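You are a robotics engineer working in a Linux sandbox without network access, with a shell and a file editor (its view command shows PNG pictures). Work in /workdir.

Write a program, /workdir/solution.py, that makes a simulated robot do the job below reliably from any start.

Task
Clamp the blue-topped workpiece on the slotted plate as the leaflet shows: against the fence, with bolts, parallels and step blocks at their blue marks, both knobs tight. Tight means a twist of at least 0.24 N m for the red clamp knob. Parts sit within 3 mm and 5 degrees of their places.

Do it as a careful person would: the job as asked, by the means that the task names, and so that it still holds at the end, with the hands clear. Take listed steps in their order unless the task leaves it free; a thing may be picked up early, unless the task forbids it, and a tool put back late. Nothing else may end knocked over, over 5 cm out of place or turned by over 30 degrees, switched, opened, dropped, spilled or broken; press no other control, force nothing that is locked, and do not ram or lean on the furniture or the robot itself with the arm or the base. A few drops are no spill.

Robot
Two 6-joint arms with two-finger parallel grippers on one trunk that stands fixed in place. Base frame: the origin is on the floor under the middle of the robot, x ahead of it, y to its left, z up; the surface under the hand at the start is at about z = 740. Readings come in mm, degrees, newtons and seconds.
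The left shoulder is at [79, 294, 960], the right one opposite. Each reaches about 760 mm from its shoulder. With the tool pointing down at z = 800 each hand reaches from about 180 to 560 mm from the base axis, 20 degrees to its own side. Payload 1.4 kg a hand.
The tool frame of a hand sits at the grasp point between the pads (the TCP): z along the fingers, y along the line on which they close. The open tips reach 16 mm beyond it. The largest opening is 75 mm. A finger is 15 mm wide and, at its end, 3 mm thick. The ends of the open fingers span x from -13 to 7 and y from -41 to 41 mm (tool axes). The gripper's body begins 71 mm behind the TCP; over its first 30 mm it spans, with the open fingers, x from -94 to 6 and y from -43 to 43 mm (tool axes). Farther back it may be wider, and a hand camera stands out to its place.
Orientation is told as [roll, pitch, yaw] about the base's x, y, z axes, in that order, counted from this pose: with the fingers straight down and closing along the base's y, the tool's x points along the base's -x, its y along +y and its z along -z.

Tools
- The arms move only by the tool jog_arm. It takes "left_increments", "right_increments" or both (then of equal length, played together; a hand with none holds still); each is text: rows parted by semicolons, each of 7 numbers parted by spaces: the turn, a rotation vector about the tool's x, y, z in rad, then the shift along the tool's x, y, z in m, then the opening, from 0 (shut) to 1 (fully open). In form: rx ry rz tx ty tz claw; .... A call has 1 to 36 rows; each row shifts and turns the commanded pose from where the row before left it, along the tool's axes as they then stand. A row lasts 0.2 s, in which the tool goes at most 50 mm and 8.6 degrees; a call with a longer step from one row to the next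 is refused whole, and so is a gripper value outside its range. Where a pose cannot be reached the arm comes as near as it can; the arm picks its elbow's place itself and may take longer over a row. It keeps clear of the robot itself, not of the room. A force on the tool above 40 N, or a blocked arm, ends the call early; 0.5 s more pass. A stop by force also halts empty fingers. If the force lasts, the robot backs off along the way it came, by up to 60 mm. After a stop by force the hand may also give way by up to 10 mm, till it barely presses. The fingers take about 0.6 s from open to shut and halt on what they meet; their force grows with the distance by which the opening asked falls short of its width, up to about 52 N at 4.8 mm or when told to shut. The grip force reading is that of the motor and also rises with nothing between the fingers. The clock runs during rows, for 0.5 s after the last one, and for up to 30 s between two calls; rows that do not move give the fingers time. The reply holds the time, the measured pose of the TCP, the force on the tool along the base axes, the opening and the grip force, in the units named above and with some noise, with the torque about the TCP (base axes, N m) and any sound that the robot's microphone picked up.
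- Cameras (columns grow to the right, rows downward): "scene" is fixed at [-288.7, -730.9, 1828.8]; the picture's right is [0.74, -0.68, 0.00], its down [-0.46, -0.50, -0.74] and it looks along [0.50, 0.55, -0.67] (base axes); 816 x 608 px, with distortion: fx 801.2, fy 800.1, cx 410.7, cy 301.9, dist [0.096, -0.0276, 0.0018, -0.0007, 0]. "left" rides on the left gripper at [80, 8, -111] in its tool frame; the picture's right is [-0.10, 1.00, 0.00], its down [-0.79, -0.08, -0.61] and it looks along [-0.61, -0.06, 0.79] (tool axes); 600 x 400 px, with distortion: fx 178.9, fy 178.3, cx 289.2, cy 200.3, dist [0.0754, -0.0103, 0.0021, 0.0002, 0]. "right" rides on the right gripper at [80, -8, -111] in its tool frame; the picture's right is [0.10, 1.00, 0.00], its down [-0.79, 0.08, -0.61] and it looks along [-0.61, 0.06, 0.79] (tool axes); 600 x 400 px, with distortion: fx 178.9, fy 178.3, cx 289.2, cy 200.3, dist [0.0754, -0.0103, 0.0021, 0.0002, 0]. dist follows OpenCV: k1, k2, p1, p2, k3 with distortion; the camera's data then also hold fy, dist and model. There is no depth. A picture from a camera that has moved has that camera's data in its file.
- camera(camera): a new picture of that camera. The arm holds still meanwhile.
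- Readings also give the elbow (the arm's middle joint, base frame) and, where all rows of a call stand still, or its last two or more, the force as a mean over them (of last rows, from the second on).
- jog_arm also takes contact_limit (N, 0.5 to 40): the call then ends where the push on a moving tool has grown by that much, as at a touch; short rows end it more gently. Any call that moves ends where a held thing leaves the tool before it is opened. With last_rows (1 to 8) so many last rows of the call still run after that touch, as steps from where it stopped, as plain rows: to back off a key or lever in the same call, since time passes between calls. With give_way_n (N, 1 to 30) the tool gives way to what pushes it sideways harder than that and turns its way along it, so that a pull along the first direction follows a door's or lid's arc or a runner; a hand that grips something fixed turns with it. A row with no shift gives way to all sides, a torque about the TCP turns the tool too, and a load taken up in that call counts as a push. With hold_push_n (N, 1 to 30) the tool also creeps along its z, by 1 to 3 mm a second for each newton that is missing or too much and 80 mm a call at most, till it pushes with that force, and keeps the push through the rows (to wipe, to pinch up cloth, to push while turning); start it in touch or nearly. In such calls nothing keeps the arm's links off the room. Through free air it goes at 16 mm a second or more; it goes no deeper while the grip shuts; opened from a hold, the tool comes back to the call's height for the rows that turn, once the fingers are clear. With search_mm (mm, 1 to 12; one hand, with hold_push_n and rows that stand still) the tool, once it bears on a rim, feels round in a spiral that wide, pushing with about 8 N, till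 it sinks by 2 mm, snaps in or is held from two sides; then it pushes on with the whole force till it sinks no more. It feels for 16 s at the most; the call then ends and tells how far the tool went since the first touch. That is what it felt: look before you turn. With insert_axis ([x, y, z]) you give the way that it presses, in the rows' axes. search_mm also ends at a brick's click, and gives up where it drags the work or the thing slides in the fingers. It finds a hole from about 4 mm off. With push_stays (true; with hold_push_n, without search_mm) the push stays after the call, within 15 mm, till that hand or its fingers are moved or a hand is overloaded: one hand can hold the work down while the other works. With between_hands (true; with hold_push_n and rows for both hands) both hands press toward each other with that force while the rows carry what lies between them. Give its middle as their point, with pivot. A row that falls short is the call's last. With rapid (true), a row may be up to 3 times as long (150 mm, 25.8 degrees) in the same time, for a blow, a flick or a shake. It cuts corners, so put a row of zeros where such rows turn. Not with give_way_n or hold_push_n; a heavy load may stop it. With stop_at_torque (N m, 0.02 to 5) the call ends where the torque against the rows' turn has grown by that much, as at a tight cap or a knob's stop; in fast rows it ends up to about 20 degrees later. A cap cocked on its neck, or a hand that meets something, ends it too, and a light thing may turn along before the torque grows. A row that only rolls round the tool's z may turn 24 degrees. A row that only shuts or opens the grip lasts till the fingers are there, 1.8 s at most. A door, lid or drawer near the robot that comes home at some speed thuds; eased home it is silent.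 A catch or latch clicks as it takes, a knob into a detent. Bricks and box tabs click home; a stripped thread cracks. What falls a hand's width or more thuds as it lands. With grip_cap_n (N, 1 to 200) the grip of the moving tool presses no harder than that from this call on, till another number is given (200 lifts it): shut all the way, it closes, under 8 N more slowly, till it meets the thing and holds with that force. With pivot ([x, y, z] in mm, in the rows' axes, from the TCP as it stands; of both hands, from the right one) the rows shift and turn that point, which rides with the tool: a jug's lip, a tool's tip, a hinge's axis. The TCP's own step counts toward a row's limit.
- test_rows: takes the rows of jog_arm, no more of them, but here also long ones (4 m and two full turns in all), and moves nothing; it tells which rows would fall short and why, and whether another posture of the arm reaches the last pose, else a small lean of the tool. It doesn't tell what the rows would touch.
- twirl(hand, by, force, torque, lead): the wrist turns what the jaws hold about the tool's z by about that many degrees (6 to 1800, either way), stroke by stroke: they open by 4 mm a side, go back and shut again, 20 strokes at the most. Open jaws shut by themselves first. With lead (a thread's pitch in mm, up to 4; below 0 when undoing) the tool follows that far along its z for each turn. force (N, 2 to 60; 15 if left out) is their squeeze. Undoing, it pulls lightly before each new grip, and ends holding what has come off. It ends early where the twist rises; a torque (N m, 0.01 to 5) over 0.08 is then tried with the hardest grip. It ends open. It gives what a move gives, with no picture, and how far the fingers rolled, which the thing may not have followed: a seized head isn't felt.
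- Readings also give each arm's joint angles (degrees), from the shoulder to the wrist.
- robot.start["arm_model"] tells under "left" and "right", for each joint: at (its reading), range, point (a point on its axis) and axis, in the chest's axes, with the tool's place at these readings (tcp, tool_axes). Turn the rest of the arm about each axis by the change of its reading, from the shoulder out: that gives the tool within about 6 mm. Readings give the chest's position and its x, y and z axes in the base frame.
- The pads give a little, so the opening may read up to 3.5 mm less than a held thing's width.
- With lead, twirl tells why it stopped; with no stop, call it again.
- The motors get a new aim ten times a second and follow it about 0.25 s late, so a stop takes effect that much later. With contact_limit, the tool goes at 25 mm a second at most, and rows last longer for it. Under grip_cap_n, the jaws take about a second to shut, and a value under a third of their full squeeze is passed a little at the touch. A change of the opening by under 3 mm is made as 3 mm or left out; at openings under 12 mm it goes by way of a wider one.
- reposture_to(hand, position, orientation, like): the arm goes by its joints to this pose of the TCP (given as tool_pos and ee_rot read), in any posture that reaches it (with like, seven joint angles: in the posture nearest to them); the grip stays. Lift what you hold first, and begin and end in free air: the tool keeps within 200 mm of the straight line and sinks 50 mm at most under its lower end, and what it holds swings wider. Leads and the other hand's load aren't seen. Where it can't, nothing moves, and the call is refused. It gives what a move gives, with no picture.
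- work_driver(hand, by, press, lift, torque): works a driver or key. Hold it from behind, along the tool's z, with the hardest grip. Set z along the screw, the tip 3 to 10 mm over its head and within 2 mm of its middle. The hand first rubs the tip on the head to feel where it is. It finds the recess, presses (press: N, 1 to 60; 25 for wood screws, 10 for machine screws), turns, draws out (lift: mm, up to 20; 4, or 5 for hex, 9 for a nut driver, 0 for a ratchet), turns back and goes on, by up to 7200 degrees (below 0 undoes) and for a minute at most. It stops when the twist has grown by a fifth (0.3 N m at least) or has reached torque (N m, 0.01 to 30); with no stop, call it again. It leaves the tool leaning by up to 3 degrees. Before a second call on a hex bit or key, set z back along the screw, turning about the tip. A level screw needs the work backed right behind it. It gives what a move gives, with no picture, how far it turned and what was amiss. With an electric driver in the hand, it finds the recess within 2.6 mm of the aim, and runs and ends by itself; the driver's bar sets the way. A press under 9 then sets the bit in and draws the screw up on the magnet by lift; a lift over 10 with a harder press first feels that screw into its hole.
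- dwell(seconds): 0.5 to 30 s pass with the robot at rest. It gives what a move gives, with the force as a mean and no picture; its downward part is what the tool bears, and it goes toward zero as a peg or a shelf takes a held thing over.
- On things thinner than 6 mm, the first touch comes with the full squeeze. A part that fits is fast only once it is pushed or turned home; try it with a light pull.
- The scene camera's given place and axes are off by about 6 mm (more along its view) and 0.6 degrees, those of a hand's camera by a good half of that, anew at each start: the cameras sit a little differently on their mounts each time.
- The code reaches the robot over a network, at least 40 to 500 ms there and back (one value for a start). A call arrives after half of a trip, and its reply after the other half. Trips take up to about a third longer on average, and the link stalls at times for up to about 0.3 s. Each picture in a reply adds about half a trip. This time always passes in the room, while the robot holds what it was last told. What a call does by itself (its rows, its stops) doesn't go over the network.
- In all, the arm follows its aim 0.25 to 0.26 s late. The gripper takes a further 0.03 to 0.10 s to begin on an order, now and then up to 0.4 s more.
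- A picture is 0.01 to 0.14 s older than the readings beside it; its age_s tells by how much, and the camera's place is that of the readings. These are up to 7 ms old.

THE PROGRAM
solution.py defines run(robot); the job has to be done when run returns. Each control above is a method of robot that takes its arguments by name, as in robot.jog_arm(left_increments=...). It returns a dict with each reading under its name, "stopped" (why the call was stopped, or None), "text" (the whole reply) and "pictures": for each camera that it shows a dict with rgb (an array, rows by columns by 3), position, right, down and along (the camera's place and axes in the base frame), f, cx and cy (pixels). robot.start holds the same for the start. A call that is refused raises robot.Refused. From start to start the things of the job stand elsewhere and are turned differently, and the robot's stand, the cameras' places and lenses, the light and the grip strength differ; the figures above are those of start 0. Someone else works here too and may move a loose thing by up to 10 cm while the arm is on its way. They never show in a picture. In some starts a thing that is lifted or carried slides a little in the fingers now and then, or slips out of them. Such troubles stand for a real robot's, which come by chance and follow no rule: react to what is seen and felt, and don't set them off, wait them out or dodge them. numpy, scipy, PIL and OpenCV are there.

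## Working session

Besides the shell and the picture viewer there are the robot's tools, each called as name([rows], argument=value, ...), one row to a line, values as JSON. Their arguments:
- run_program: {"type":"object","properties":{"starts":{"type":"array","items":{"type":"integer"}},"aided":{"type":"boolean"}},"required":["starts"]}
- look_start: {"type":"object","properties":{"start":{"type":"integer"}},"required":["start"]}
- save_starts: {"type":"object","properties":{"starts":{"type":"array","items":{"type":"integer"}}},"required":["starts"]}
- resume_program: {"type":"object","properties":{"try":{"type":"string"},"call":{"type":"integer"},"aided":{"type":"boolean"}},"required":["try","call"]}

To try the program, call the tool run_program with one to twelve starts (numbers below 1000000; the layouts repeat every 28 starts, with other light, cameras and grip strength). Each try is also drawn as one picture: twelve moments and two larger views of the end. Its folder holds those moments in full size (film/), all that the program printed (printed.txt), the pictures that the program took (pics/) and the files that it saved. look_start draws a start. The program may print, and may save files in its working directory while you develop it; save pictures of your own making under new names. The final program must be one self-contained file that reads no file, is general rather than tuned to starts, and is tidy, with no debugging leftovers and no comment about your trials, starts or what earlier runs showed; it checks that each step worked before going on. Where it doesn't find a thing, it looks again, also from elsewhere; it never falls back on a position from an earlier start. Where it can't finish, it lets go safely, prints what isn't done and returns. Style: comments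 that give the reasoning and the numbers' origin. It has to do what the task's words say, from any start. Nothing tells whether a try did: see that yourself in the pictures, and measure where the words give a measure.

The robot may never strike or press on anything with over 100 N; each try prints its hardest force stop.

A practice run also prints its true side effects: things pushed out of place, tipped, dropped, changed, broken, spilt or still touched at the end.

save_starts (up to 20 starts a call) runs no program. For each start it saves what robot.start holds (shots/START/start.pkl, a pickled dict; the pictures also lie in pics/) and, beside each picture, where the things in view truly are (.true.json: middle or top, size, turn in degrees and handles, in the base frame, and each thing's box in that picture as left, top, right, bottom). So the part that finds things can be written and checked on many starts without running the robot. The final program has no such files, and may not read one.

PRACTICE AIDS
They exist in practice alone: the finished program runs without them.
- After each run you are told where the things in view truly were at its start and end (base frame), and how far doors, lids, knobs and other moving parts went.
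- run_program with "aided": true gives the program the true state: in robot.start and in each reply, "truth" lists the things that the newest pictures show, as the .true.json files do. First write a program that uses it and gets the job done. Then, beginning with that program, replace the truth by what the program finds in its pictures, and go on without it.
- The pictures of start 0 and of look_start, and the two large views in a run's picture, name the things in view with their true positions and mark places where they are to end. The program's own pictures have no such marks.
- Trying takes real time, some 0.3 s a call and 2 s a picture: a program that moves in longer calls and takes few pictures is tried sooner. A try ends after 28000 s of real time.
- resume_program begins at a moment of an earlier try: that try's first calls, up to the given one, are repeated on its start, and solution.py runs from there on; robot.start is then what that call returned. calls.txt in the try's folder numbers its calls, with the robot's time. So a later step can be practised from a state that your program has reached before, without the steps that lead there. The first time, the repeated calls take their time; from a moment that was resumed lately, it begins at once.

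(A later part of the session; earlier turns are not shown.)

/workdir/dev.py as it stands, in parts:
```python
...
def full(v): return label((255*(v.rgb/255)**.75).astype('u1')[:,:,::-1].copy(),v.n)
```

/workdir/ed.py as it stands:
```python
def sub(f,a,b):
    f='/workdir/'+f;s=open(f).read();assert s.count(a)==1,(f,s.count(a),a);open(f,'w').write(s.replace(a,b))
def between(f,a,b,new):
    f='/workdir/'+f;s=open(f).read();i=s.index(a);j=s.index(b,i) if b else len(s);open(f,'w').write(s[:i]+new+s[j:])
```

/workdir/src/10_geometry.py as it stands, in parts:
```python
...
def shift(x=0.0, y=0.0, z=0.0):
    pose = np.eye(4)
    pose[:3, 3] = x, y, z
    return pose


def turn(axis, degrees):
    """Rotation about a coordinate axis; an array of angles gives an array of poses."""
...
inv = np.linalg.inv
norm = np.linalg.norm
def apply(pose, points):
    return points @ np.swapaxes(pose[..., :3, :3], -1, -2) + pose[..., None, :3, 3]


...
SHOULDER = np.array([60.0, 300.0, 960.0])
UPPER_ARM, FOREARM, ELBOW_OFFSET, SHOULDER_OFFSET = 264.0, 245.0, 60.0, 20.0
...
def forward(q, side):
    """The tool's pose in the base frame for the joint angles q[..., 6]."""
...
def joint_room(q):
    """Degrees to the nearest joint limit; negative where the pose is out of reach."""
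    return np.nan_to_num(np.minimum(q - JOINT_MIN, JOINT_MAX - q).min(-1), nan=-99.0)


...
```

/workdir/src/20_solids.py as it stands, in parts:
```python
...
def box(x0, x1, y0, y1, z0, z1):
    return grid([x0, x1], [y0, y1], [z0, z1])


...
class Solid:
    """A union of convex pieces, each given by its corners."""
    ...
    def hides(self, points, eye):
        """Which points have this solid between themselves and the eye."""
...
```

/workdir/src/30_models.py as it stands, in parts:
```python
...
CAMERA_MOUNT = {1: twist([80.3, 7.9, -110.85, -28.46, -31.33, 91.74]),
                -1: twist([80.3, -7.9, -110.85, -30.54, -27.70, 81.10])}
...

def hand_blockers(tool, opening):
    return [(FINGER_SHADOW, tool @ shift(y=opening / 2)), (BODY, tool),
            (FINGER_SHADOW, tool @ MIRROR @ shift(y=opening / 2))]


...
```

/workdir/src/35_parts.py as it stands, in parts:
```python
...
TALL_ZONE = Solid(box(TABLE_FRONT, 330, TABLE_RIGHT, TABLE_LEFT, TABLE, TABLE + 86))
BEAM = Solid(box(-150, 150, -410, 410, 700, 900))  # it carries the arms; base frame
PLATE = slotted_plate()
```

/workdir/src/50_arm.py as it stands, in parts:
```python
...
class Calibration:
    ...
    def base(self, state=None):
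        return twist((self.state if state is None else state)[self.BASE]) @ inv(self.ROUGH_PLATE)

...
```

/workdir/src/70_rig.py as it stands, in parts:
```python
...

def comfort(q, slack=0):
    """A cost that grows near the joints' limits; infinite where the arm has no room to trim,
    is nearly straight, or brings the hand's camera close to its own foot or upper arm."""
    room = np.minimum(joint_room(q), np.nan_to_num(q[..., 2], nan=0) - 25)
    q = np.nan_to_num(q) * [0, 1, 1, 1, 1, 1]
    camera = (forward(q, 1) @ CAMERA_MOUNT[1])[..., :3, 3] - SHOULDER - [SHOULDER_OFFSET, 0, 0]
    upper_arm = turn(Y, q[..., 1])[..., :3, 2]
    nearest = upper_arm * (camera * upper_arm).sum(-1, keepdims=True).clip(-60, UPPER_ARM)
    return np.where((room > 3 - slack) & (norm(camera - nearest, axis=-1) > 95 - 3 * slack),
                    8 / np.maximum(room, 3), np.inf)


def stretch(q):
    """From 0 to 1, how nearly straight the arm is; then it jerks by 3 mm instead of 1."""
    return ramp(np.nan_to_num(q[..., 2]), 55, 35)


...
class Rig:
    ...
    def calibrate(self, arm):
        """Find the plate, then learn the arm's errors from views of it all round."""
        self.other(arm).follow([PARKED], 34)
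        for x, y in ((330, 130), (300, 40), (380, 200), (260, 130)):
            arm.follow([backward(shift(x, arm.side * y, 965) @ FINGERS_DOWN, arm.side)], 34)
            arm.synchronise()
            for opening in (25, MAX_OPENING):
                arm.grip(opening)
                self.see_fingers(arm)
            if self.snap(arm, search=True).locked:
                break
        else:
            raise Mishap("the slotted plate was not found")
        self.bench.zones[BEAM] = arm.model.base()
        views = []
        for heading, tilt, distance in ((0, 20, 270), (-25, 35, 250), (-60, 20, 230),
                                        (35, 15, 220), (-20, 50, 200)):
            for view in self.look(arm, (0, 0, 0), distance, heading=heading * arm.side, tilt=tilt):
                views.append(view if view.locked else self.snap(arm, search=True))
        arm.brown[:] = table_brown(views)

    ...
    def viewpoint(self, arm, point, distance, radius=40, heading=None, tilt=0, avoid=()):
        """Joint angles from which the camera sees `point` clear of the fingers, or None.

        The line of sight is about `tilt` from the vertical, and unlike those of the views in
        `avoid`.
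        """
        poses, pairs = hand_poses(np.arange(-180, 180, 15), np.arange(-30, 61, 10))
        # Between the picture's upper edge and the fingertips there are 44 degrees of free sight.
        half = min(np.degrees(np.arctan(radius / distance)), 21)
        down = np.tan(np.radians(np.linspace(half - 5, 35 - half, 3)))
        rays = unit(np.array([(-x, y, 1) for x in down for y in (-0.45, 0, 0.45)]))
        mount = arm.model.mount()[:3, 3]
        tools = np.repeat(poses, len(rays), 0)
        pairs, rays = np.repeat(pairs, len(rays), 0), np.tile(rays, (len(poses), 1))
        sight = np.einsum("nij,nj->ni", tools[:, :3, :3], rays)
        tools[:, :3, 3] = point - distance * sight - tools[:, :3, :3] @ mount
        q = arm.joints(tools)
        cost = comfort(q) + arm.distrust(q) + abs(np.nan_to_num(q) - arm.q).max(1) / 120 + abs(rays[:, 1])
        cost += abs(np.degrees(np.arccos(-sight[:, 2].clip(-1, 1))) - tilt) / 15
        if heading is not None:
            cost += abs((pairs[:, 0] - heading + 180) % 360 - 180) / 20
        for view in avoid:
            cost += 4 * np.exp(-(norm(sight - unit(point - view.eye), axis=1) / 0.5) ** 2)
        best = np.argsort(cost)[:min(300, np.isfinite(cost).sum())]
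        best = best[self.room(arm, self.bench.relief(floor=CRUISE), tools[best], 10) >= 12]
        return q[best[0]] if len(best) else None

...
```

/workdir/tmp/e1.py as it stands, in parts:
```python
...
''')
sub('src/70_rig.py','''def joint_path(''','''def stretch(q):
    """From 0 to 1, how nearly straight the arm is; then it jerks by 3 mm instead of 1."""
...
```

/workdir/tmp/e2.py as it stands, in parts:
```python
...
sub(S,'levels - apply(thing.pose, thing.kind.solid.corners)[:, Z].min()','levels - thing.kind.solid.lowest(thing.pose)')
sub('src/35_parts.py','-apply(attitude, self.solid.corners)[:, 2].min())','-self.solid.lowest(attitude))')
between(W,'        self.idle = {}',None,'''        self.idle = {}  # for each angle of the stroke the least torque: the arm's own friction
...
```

View /workdir/tmp/t.png

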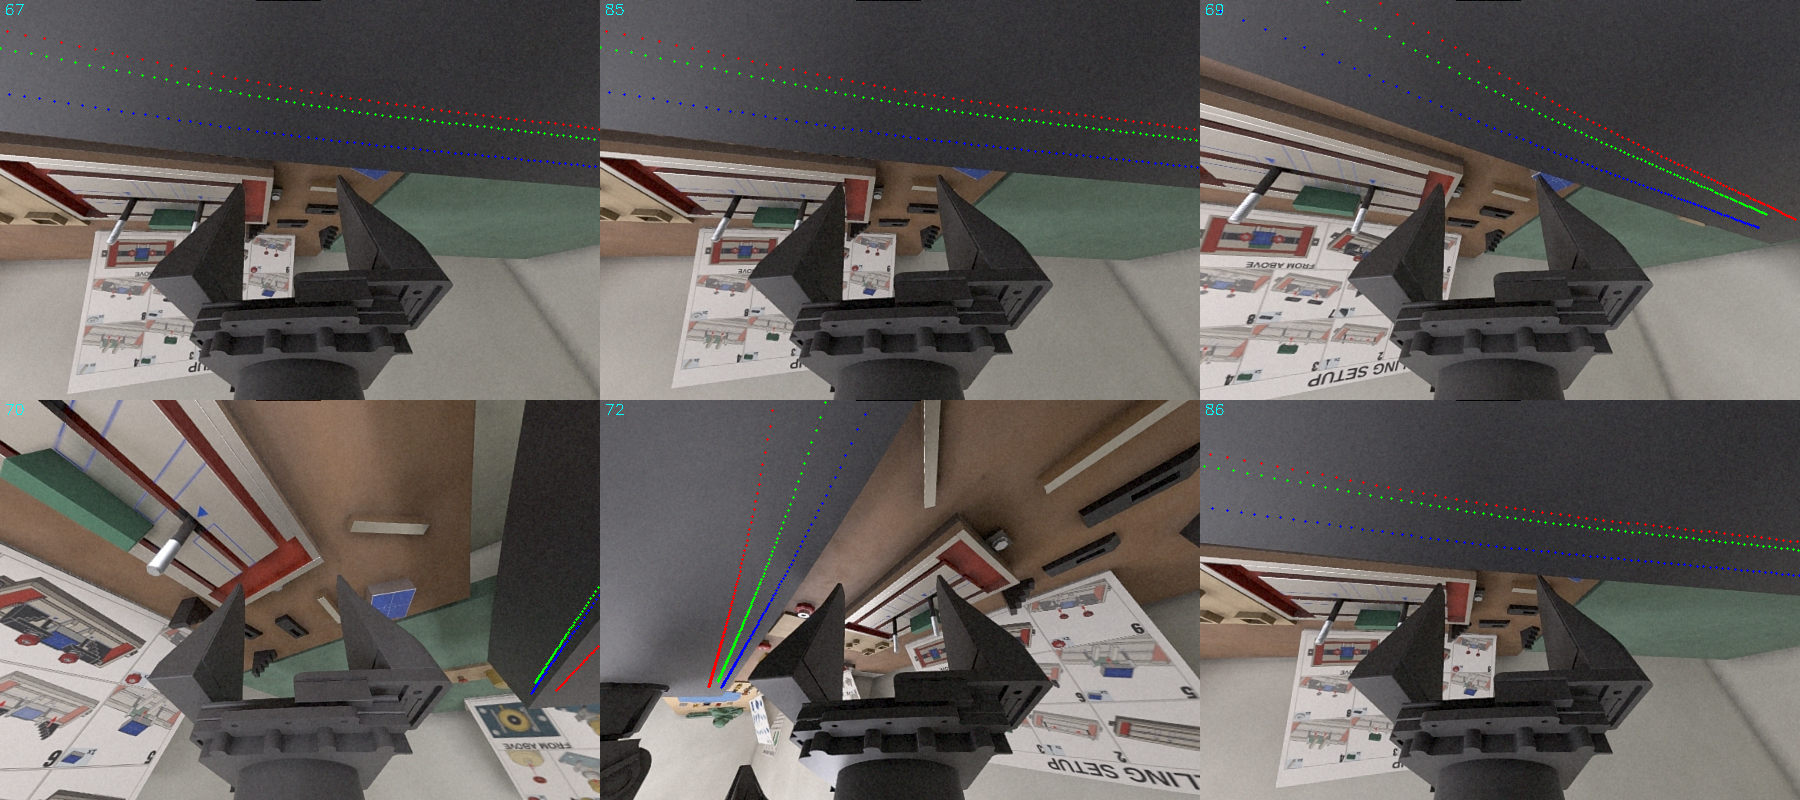

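```bash
cd /workdir && cat > tmp/e.py <<'EOF'
from ed import *
sub('src/35_parts.py',"BEAM = Solid(box(-150, 150, -410, 410, 700, 900))","BEAM = Solid(box(-150, 152, -410, 410, 780, 862))")
f='src/70_rig.py'
between(f,'def comfort(q','def stretch(q)','''def body_room(q):
    """By how many mm the hand stays out of the robot's guard round its beam and its shoulder,
    and its camera away from the upper arm."""
    q = np.nan_to_num(q)
    tool = forward(q, 1)
    balls = apply(tool, GUARD_BALLS[:, :3])
    beam = norm((balls[..., ::2] - [140, 850]).clip(0), axis=-1)
    foot = norm(balls - balls * [0, 0, 1] - SHOULDER * [1, 1, 0] + (balls - 900).clip(0) * [0, 0, 1], axis=-1) - 60
    upper_arm = turn(Z, -q[..., 0]) @ shift(SHOULDER_OFFSET) @ turn(Y, q[..., 1])
    camera = (inv(upper_arm) @ shift(*-SHOULDER) @ tool @ CAMERA_MOUNT[1])[..., :3, 3]
    camera[..., Z] -= camera[..., Z].clip(-60, UPPER_ARM)
    return np.minimum((np.minimum(beam, foot) - GUARD_BALLS[:, 3]).min(-1), norm(camera, axis=-1) - 95)


def comfort(q, slack=0):
    """A cost that grows near the joints' limits; infinite where the arm has no room to trim,
    is nearly straight, or comes too close to the robot itself."""
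    room = np.minimum(joint_room(q), np.nan_to_num(q[..., 2], nan=0) - 25)
    cost, sound = np.full(room.shape, np.inf), room > 3 - slack
    cost[sound] = np.where(body_room(q[sound]) > -2.5 * slack, 8 / np.maximum(room[sound], 3), np.inf)
    return cost


''')
sub(f,"        self.bench.zones[BEAM] = arm.model.base()","        self.bench.fixtures[BEAM] = arm.model.base()")
sub(f,"""        best = np.argsort(cost)[:min(300""","""        for solid, pose in self.bench.fixtures.items():
            for near in apply(inv(pose), point + [[0, 0, 5], [-radius / 2, 0, 5]]):
                cost += 2 * solid.hides(apply(inv(pose), point - distance * sight), near)
        best = np.argsort(cost)[:min(300""")
sub('src/30_models.py',"""

def hand_blockers(""","""# Balls (x, y, z, radius) that the robot keeps off its own body; they were mapped with test_rows.
GUARD_BALLS = np.array([(x, side * y, z, radius) for side in (1, -1) for x, y, z, radius in (
    (0, 40, 10, 27), (-10, 40, -10, 46), (-20, 40, -50, 64), (-90, 40, -80, 46), (85, 0, -130, 42))])


def hand_blockers(""")
EOF
python - < tmp/e.py; grep -n "comfort(" src/*.py | grep -v "def "; cat t_plan.py
```

```text
src/70_rig.py:135:            if np.isfinite(comfort(path, 2)).all():
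src/70_rig.py:149:            faults = (room[away] < 5).sum() + 3 * np.isinf(comfort(path[away], 3)).sum()
src/70_rig.py:179:        cost = comfort(q) + arm.distrust(q) + abs(np.nan_to_num(q) - arm.q).max(1) / 120 + abs(rays[:, 1])
src/80_planner.py:75:            costs[sound] = (comfort(q).max(0) + 1.5 * stretch(q[0]) + arm.distrust(q[0])
src/85_handler.py:78:        reach = np.isfinite(comfort(arm.joints(tools), 2))
src/85_handler.py:140:            if np.isinf(comfort(arm.joints(tool), 2)):
src/85_handler.py:257:        cost = comfort(arm.joints(tools)) + 6 * tools[:, Z, Z] - poses[:, Z, Z]
from dev import *
import types
exec(open('/workdir/exp/truth.py').read())
ORG=pickle.load(open('/workdir/tmp/origins.pkl','rb'));ORG.update({1:(450,90),2:(450,40),4:(400,90),15:(450,-10),17:(450,-10),18:(450,-110),25:(500,-60)})
def fake(s):
    d=pickle.load(open(f'shots/{s}/start.pkl','rb'));rig=Rig(types.SimpleNamespace(start=d))
    th={}
    for c in('scene','left','right'):
        for t in json.load(open(f'shots/{s}/pics/000_{c}.true.json'))['things']: th[t['name'],tuple(t['centre'])]=t
    o=np.array([*ORG[s],740-TABLE]);b=rig.bench
    for a in rig.arms: a.model.state[:3]=Calibration.ROUGH_PLATE[:3,3]-o
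    b.things=[t for t in true_things(th.values(),o) if t.middle[1]<400]
    for t in b.things:
        if t.tilt>170: t.pose=shift(*t.middle)@turn(X,180)@shift(*-t.kind.solid.middle)
        elif t.tilt: t.pose=shift(*t.middle)@t.pose@inv(shift(*t.pose[:3,3]))@inv(t.pose)@shift(*t.pose[:3,3])@np.eye(4) if 0 else shift(*t.middle)@(shift(*-t.pose[:3,3])@t.pose)@turn(X,t.tilt)@shift(*-t.kind.solid.middle)
    B=[t for t in b.things if t.kind is BOLT]
    b.fixtures[BOARD]=shift(*(B[0].pose[:3,3]+B[1].pose[:3,3])/2)@(shift(*-B[0].pose[:3,3])@B[0].pose)@turn(Z,90)@shift(-110,0,-8)
    b.fixtures[LEAFLET]=shift(213,0,TABLE);b.zones={BEAM:rig.arms[0].model.base()}
    return rig
def tilt(t): return np.degrees(np.arccos(-t[2,2]))
def head(t): return np.degrees(np.arctan2(-t[0,1],t[1,1]))
if __name__=='__main__':
    G=[(BOLT,shift(0,43,SLOT_FLOOR)@turn(Z,90)),(BOLT,shift(0,-43,SLOT_FLOOR)@turn(Z,90)),(FENCE,shift(32,0,-10)@turn(Z,90))]
    G+=[(PARALLEL,shift(-11.5,20*s,0)@turn(Z,90)) for s in(-1,1)]+[(WORKPIECE,shift(0,0,16)@turn(Z,90))]
    for k,y,z in((BLOCK,78.3,0),(STRAP,54.3,36),(WASHER,43,46),(KNOB,43,64)): G+=[(k,shift(0,y*s,z)@turn(Z,90*s)) for s in(-1,1)]
    for s in map(int,sys.argv[1:]):
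        rig=fake(s);out=[];t0=time.time()
        for k,g in G:
            T=[t for t in rig.bench.things if t.kind is k and t.goal is None]
            if not T: continue
            t=T[0];t.goal=g;txt=k.name[:4]
            for n in range(4):
                moves=[shift(y=d) for d in np.linspace(-118-g[1,3],0,4)[:-1]] if k is BOLT else [g@turn(Z,-45)@inv(g),g@turn(Z,-90)@inv(g)] if k is KNOB else []
                target=Stop(rig,k,g@k.symmetry,rig.bench.relief([t]),moves,15 if k is KNOB else 40)
                try: m=plan(rig,t,target)
                except Mishap as e: txt+=' FAIL';break
                txt+=' %s%.1f[w%.0f %.0f>%.0f]'%(m.arm.name[0],m.cost,m.width,tilt(m.start@inv(m.hold)),tilt(m.end@inv(m.hold)))
                t.pose=m.end
                if m.target is target: break
            t.pose=g;out.append(txt)
        print(s,'%.0fs'%(time.time()-t0),' | '.join(out),flush=True)
```

```bash
cd /workdir && awk '/STEP parallel -1/{f=1} f' runs/033_start4/dbg.txt | grep -vE "^     (load|grip|settle|sight)|^    snap|   wind" | head -48 | cut -c1-200
```

```text
STEP parallel -1
   sightings parallel [88, 89] 0.86+0.51 [ 82. 263. -22.] | 0.19+0.11 [126. 276.   6.] | 0.25+0.03 [ 62. 313.   3.] | 0.18+0.06 [ 60. 294.   6.]
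  inspect parallel (81.7 263.6 -29.9 yaw 2.9 tilt 0.1) err [0.7 0.6 0.1] yaw -0 cpu 51
 pick parallel left cost 3.7 w 10 tilt 23 q [ -2.  45.  92.  42. 110.  97.] hold [ -18.   -0.   31. -115. -115.   23.] to (-12.2 -20.0 0.0 yaw 90.0 tilt 0.0)
   track parallel (82.4 263.6 -29.9 yaw 2.6 tilt 0.1) moved [ 0.7 -0.   0.   0.  -0.1 -0.3] err [1.4 0.6 0.1] yaw -0
   track parallel (83.0 263.4 -29.9 yaw 2.5 tilt 0.2) moved [ 0.6 -0.2  0.   0.  -0.1 -0. ] err [2.  0.4 0.1] yaw -0
   see_load  (80.2 262.9 21.0 yaw -177.6 tilt 1.0) err [1.3 0.8 1. ] yaw -1
   see_load  (-19.1 -19.9 37.4 yaw 89.5 tilt 0.3) err [-0.1  0.1 -0.6] yaw -1 T1
   see_load  (-14.4 -20.2 3.1 yaw 89.8 tilt 0.1) err [-0.4 -0.2  0.1] yaw -0 T1
   see_load  (-10.5 -20.7 3.9 yaw 89.9 tilt 0.4) err [-0.6  0.3 -0.1] yaw -0
  approach ->-0.4 (-10.2 -20.6 -0.4 yaw 89.9 tilt 0.3) F [-3.7, 3.3, 1.6]
  feel_load (-10.8 -20.4 0.2 yaw 90.1 tilt 0.2) err [-0.9  0.6  0.2] yaw 0
  touch_down off 1.4 (-10.8 -20.4 0.2 yaw 90.1 tilt 0.2) aim (-12.2 -20.0 0.0 yaw 90.0 tilt 0.0)
   see_load  (-10.3 -22.0 5.2 yaw 90.1 tilt 0.7) err [-0.4  0.1  0.2] yaw 0 T1
  approach ->0.4 (-10.9 -21.1 0.4 yaw 90.0 tilt 0.2) F [-0.8, -0.2, 2.0]
  feel_load (-10.9 -21.4 0.1 yaw 89.3 tilt 0.2) err [ 0.1 -0.4  0.1] yaw -1
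  touch_down off 1.9 (-10.9 -21.4 0.1 yaw 89.3 tilt 0.2) aim (-12.2 -20.0 0.0 yaw 90.0 tilt 0.0)
   see_load  (-9.9 -20.7 6.3 yaw 90.4 tilt 1.1) err [-0.  -0.6  0.3] yaw -1 T1
   see_load  (-11.3 -21.2 2.6 yaw 90.0 tilt 0.8) err [-0.3 -0.2 -0.4] yaw -1 T1
  approach ->0.0 (-11.8 -20.4 0.0 yaw 90.0 tilt 0.4) F [-2.8, 1.4, 1.4]
  feel_load (-12.0 -20.2 0.1 yaw 90.7 tilt 0.5) err [ 0.  -0.1  0.1] yaw -0 T1
  touch_down off 0.3 (-12.0 -20.2 0.1 yaw 90.7 tilt 0.5) aim (-12.2 -20.0 0.0 yaw 90.0 tilt 0.0)
   track parallel (-11.7 -20.6 -0.0 yaw 90.8 tilt 0.0) moved [-0.2  0.4 -0.  -0.   0.   0.8] err [ 0.3  0.4 -0. ] yaw -0
DONE parallel -1 (-11.7 -20.6 -0.0 yaw 90.8 tilt 0.0) call 383 t=506 cpu 53
STEP parallel 1
   sightings parallel [103, 104] 0.82+0.39 [ 104. -482.   -8.] | 0.68+0.12 [  92. -482.  -18.] | 0.31+0.46 [ 120. -480.  -21.] | 0.21+0.20 [ 126. -450.  -23.]
  inspect parallel (104.4 -482.4 -15.8 yaw 0.0 tilt 0.1) err [ 116.4 -461.4  -15.8] yaw 89 cpu 55
 pick parallel right cost 3.5 w 10 tilt 23 q [ -6.  48.  82.  46. 110.  85.] hold [ -18.   -0.   31. -115. -115.   23.] to (-12.2 20.0 0.0 yaw 90.0 tilt 0.0)
   track parallel (103.5 -485.7 -15.8 yaw 0.1 tilt 0.2) moved [-0.9 -3.3  0.1  0.  -0.1  0. ] err [ 115.5 -464.7  -15.8] yaw 89
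   track parallel (103.5 -486.4 -15.7 yaw 0.0 tilt 0.2) moved [-0.  -0.8  0.   0.  -0.  -0.1] err [ 115.5 -465.4  -15.7] yaw 89
PRINT Mishap: the fingers did not get down round a parallel. t=542
   sightings parallel [107, 108] 0.77+0.36 [ 105. -485.   -8.] | 0.55+0.13 [  92. -475.  -18.] | 0.27+0.09 [  98. -438.    6.] | 0.28+0.06 [  99. -491.  -26.]
  inspect parallel (105.1 -484.6 -16.0 yaw 0.3 tilt 0.4) err [ 117.1 -463.6  -16. ] yaw 89 cpu 57
 pick parallel right cost 4.5 w 10 tilt 15 q [ -17.   53.   72.   59.   73. -105.] hold [ -19.   -0.   35. -119. -119.   16.] to (-12.2 20.0 0.0 yaw 90.0 tilt 0.0)
   track parallel (102.9 -485.7 -16.1 yaw -0.2 tilt 0.3) moved [-2.2 -1.   0.  -0.   0.1 -0.5] err [ 114.9 -464.7  -16.1] yaw 89
   track parallel (103.1 -485.8 -16.0 yaw -0.2 tilt 0.2) moved [ 0.1 -0.1  0.   0.   0.1  0. ] err [ 115.  -464.8  -16. ] yaw 89
   see_load SLID (97.4 -484.2 13.1 yaw -179.7 tilt 2.4) err [ 109.7 -463.3   13.1] yaw 89
  !! send right [-1.11 -2.05 -0.76  2.78  5.03 -1.39] [ 52.53  55.74  49.68  66.36 105.3   54.42] [] [6.1, 4.7, 9.2] t=571
PRINT Mishap: the right arm fell short of its aim. t=572
  !! send right [ 0.58 -5.03 -2.26  3.62  0.46  0.18] [ 60.63  35.67 101.11  25.21  88.2    3.52] [] [-4.4, -2.5, 19.0] t=582
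   sightings parallel [113, 114] 0.54+0.46 [-104.  -54.  -30.] | 0.47+0.35 [-128.  -13.  -21.] | 0.24+0.34 [-138.  -25.    4.] | 0.44+0.06 [-139.   23.   11.]
  inspect parallel (-97.5 -58.3 -30.5 yaw 27.6 tilt 90.0) err [-92.  -32.6 -38.5] yaw 41 cpu 60
 pick parallel left cost 15.2 w 16 tilt 8 q [ 60.  39. 108.  35.  94. -61.] hold [  7.  -8.  20. -73.  64.  64.] to (-133.0 -10.0 -25.0 yaw 116.6 tilt 90.0)
PRINT Mishap: a parallel is not where it was expected. t=615
   sightings parallel [116, 117] 0.26+0.39 [-133.  -45.  -24.] | 0.31+0.12 [-98. -48. -19.] | 0.21+0.27 [-125.  -95.  -22.] | 0.20+0.16 [-139.  -81.    5.]
  inspect parallel None  cpu 66
   sightings parallel [118, 119] 0.47+0.14 [-99.  41.   4.] | 0.36+0.20 [-101.   24.    7.] | 0.07+0.39 [-105.   -5.  -22.] | 0.15+0.17 [-128.  -40.  -24.]
  inspect parallel None  cpu 67
```

```bash
cd /workdir && ls && wc -l src/* && cat src/70_rig*
```

```text
build.py
cal1.py
cal2.py
cal3.py
dbg.txt
dev.py
drift.py
drift2.py
ds.py
ed.py
exp
fin.py
fing1.py
geo.py
holds.py
kin.py
lib0.py
mis.sh
mont.py
pics
plot.py
ql.py
rect.py
resume.py
runs
shots
sl.sh
solution.py
src
start0
sv.py
t_asg.py
t_asg2.py
t_bolt.py
t_close.py
t_find.py
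t_fing.py
t_fing2.py
t_fric.py
t_insp.py
t_knob.py
t_load.py
t_one.py
t_org.py
t_plan.py
t_slide.py
tab.py
td.py
tmp
tv.py
vis0.py
   124 src/10_geometry.py
   126 src/20_solids.py
    93 src/30_models.py
   270 src/35_parts.py
   167 src/40_vision.py
   246 src/45_finder.py
   328 src/50_arm.py
   121 src/60_bench.py
   199 src/70_rig.py
   144 src/75_scout.py
   175 src/80_planner.py
   297 src/85_handler.py
   102 src/87_winder.py
   234 src/90_job.py
  2626 total


# ---------------------------------------------------------------- looking and getting about

PARKED = np.array([-35.0, 0.0, 100.0, 75.0, 90.0, -30.0])  # out to the arm's own side
CRUISE = TABLE + 46  # above any part that someone may have put in the way


def hand_poses(headings, tilts):
    """Tool orientations with level closing axis: turned about z, then the fingers tipped forward."""
    pairs = grid(headings, tilts)
    return turn(Z, pairs[:, 0]) @ FINGERS_DOWN @ turn(Y, -pairs[:, 1]), pairs


def body_room(q):
    """By how many mm the hand stays out of the robot's guard round its beam and its shoulder,
    and its camera away from the upper arm."""
    q = np.nan_to_num(q)
    tool = forward(q, 1)
    balls = apply(tool, GUARD_BALLS[:, :3])
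    beam = norm((balls[..., ::2] - [140, 850]).clip(0), axis=-1)
    foot = norm(balls - balls * [0, 0, 1] - SHOULDER * [1, 1, 0] + (balls - 900).clip(0) * [0, 0, 1], axis=-1) - 60
    upper_arm = turn(Z, -q[..., 0]) @ shift(SHOULDER_OFFSET) @ turn(Y, q[..., 1])
    camera = (inv(upper_arm) @ shift(*-SHOULDER) @ tool @ CAMERA_MOUNT[1])[..., :3, 3]
    camera[..., Z] -= camera[..., Z].clip(-60, UPPER_ARM)
    return np.minimum((np.minimum(beam, foot) - GUARD_BALLS[:, 3]).min(-1), norm(camera, axis=-1) - 95)


def comfort(q, slack=0):
    """A cost that grows near the joints' limits; infinite where the arm has no room to trim,
    is nearly straight, or comes too close to the robot itself."""
    room = np.minimum(joint_room(q), np.nan_to_num(q[..., 2], nan=0) - 25)
    cost, sound = np.full(room.shape, np.inf), room > 3 - slack
    cost[sound] = np.where(body_room(q[sound]) > -2.5 * slack, 8 / np.maximum(room[sound], 3), np.inf)
    return cost


def stretch(q):
    """From 0 to 1, how nearly straight the arm is; then it jerks by 3 mm instead of 1."""
    return ramp(np.nan_to_num(q[..., 2]), 55, 35)


def joint_path(waypoints):
    """Points about two degrees apart on the straight joint moves through the waypoints."""
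    return np.vstack([np.linspace(a, b, int(abs(b - a).max() / 2) + 2)
                      for a, b in zip(waypoints, waypoints[1:])])


class Rig:
    """The two arms with their cameras, and the bench as far as it is known."""

    def __init__(self, robot):
        self.arms = [Arm(robot, "left"), Arm(robot, "right")]
        self.bench = Bench()

    def other(self, arm):
        return self.arms[arm is self.arms[0]]

    def snap(self, arm, search=False):
        """Take a picture and, where it shows enough of the plate, calibrate the arm by it."""
        picture, model = arm.picture(), arm.model

        def plate_in_camera(state):
            return inv(model.tool(arm.q, arm.play, state) @ model.mount(state))

        def view():
            blockers = hand_blockers(arm.tool, arm.width + 0.4 if arm.load else arm.opening)
            return View(picture, inv(plate_in_camera(model.state)), blockers, arm.brown)

        others = self.bench.solids()[1:]
        if arm.load:
            others.append((arm.load.kind.solid, arm.tool @ arm.hold))
        first = view()
        if search:
            loose = np.diag([6, 6, 10, 3, 3, 2.0])
            fit = best_fit([first], PLATE_MARKS, plate_guesses(first), loose)
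            fit = Fit([first], PLATE_MARKS, fit.pose, loose)
        else:
            fit = Fit([first], PLATE_MARKS, np.eye(4), 1.5 * model.doubt(plate_in_camera), others)
        locked = fit.count > 150 and fit.support > 0.5
        if locked:
            model.absorb(plate_in_camera, inv(first.pose) @ fit.pose, fit.information)
        result = view()
        result.locked, result.plate = locked, fit
        return result

    def see_fingers(self, arm):
        """Find how the camera sits on its mount, from the fingers' outline."""
        model = arm.model

        def hand_in_camera(state):
            return inv(model.mount(state))

        view = View(arm.picture(), model.mount())
        basis = 1.5 * model.doubt(hand_in_camera)
        fit = Fit([view], finger_marks(arm.opening), np.eye(4), basis)
        if fit.support > 0.5:
            model.absorb(hand_in_camera, inv(view.pose) @ fit.pose, fit.information)

    def calibrate(self, arm):
        """Find the plate, then learn the arm's errors from views of it all round."""
        self.other(arm).follow([PARKED], 34)
        for x, y in ((330, 130), (300, 40), (380, 200), (260, 130)):
            arm.follow([backward(shift(x, arm.side * y, 965) @ FINGERS_DOWN, arm.side)], 34)
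            arm.synchronise()
            for opening in (25, MAX_OPENING):
                arm.grip(opening)
                self.see_fingers(arm)
            if self.snap(arm, search=True).locked:
                break
        else:
            raise Mishap("the slotted plate was not found")
        self.bench.fixtures[BEAM] = arm.model.base()
        views = []
        for heading, tilt, distance in ((0, 20, 270), (-25, 35, 250), (-60, 20, 230),
                                        (35, 15, 220), (-20, 50, 200)):
            for view in self.look(arm, (0, 0, 0), distance, heading=heading * arm.side, tilt=tilt):
                views.append(view if view.locked else self.snap(arm, search=True))
        arm.brown[:] = table_brown(views)

    def room(self, arm, relief, tools, headroom):
        """Sideways room of the hand and its load."""
        room = relief.hand_room(tools, arm.opening, headroom)
        if arm.load:
            room = np.minimum(room, relief.room(apply(tools @ arm.hold, arm.load.kind.skin), headroom))
        return room

    def rise(self, arm, q, height):
        """Waypoints from q upward; aslant where the arm cannot go straight up."""
        tool = arm.model.tool(q)
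        inward = unit((arm.shoulder - tool[:3, 3]) * [1, 1, 0])
        for slant in (0, 0.4, -0.4, 0.9, -0.9):
            offsets = np.outer(np.linspace(0, height, height // 25 + 2), slant * inward + [0, 0, 1])
            path = arm.joints(np.array([shift(*offset) @ tool for offset in offsets[1:]]))
            if np.isfinite(comfort(path, 2)).all():
                return list(path)
        return []

    def route(self, arm, goal):
        """The lowest way to the joint angles `goal` that has room, or else the roomiest."""
        relief, options = self.bench.relief(floor=CRUISE), []
        between = np.r_[(arm.q[0] + goal[0]) / 2, 10, 95, 70, 90, (arm.q[5] + goal[5]) / 2]
        for height, detour in [(h, []) for h in (0, 20, 45, 75, 110, 160)] + [(75, [between])]:
            up, down = ([q, *self.rise(arm, q, height)] if height else [q] for q in (arm.q, goal))
            path = joint_path([up[-1], *detour, down[-1]])
            room = self.room(arm, relief, arm.model.tool(path), 7)
            # Each end has been judged by itself, so only the way between them counts.
            away = np.minimum(abs(path - arm.q).max(1), abs(path - goal).max(1)) > 1.5
            faults = (room[away] < 5).sum() + 3 * np.isinf(comfort(path[away], 3)).sum()
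            options.append((faults, [*up[1:], *detour, *down[::-1]]))
            if not faults:
                break
        return min(options, key=lambda option: option[0])[1]

    def travel(self, arm, goal):
        """Go to the joint angles `goal`, with the other arm out of the way."""
        if goal is not PARKED and abs(self.other(arm).q - PARKED).max() > 10:
            self.travel(self.other(arm), PARKED)
        arm.follow(self.route(arm, goal), 34)
        arm.synchronise()

    def viewpoint(self, arm, point, distance, radius=40, heading=None, tilt=0, avoid=()):
        """Joint angles from which the camera sees `point` clear of the fingers, or None.

        The line of sight is about `tilt` from the vertical, and unlike those of the views in
        `avoid`.
        """
        poses, pairs = hand_poses(np.arange(-180, 180, 15), np.arange(-30, 61, 10))
        # Between the picture's upper edge and the fingertips there are 44 degrees of free sight.
        half = min(np.degrees(np.arctan(radius / distance)), 21)
        down = np.tan(np.radians(np.linspace(half - 5, 35 - half, 3)))
        rays = unit(np.array([(-x, y, 1) for x in down for y in (-0.45, 0, 0.45)]))
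        mount = arm.model.mount()[:3, 3]
        tools = np.repeat(poses, len(rays), 0)
        pairs, rays = np.repeat(pairs, len(rays), 0), np.tile(rays, (len(poses), 1))
        sight = np.einsum("nij,nj->ni", tools[:, :3, :3], rays)
        tools[:, :3, 3] = point - distance * sight - tools[:, :3, :3] @ mount
        q = arm.joints(tools)
        cost = comfort(q) + arm.distrust(q) + abs(np.nan_to_num(q) - arm.q).max(1) / 120 + abs(rays[:, 1])
        cost += abs(np.degrees(np.arccos(-sight[:, 2].clip(-1, 1))) - tilt) / 15
        if heading is not None:
            cost += abs((pairs[:, 0] - heading + 180) % 360 - 180) / 20
        for view in avoid:
            cost += 4 * np.exp(-(norm(sight - unit(point - view.eye), axis=1) / 0.5) ** 2)
        for solid, pose in self.bench.fixtures.items():
            for near in apply(inv(pose), point + [[0, 0, 5], [-radius / 2, 0, 5]]):
                cost += 2 * solid.hides(apply(inv(pose), point - distance * sight), near)
        best = np.argsort(cost)[:min(300, np.isfinite(cost).sum())]
        best = best[self.room(arm, self.bench.relief(floor=CRUISE), tools[best], 10) >= 12]
        return q[best[0]] if len(best) else None

    def look(self, arm, point, distance, **wishes):
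        """A list with one view of the point; it is empty where the arm has no view of it."""
        for extra in (0, 30, 70, 130):
            q = self.viewpoint(arm, np.array(point, float), distance + extra, **wishes)
            if q is not None:
                self.travel(arm, q)
                return [self.snap(arm)]
        return []
```

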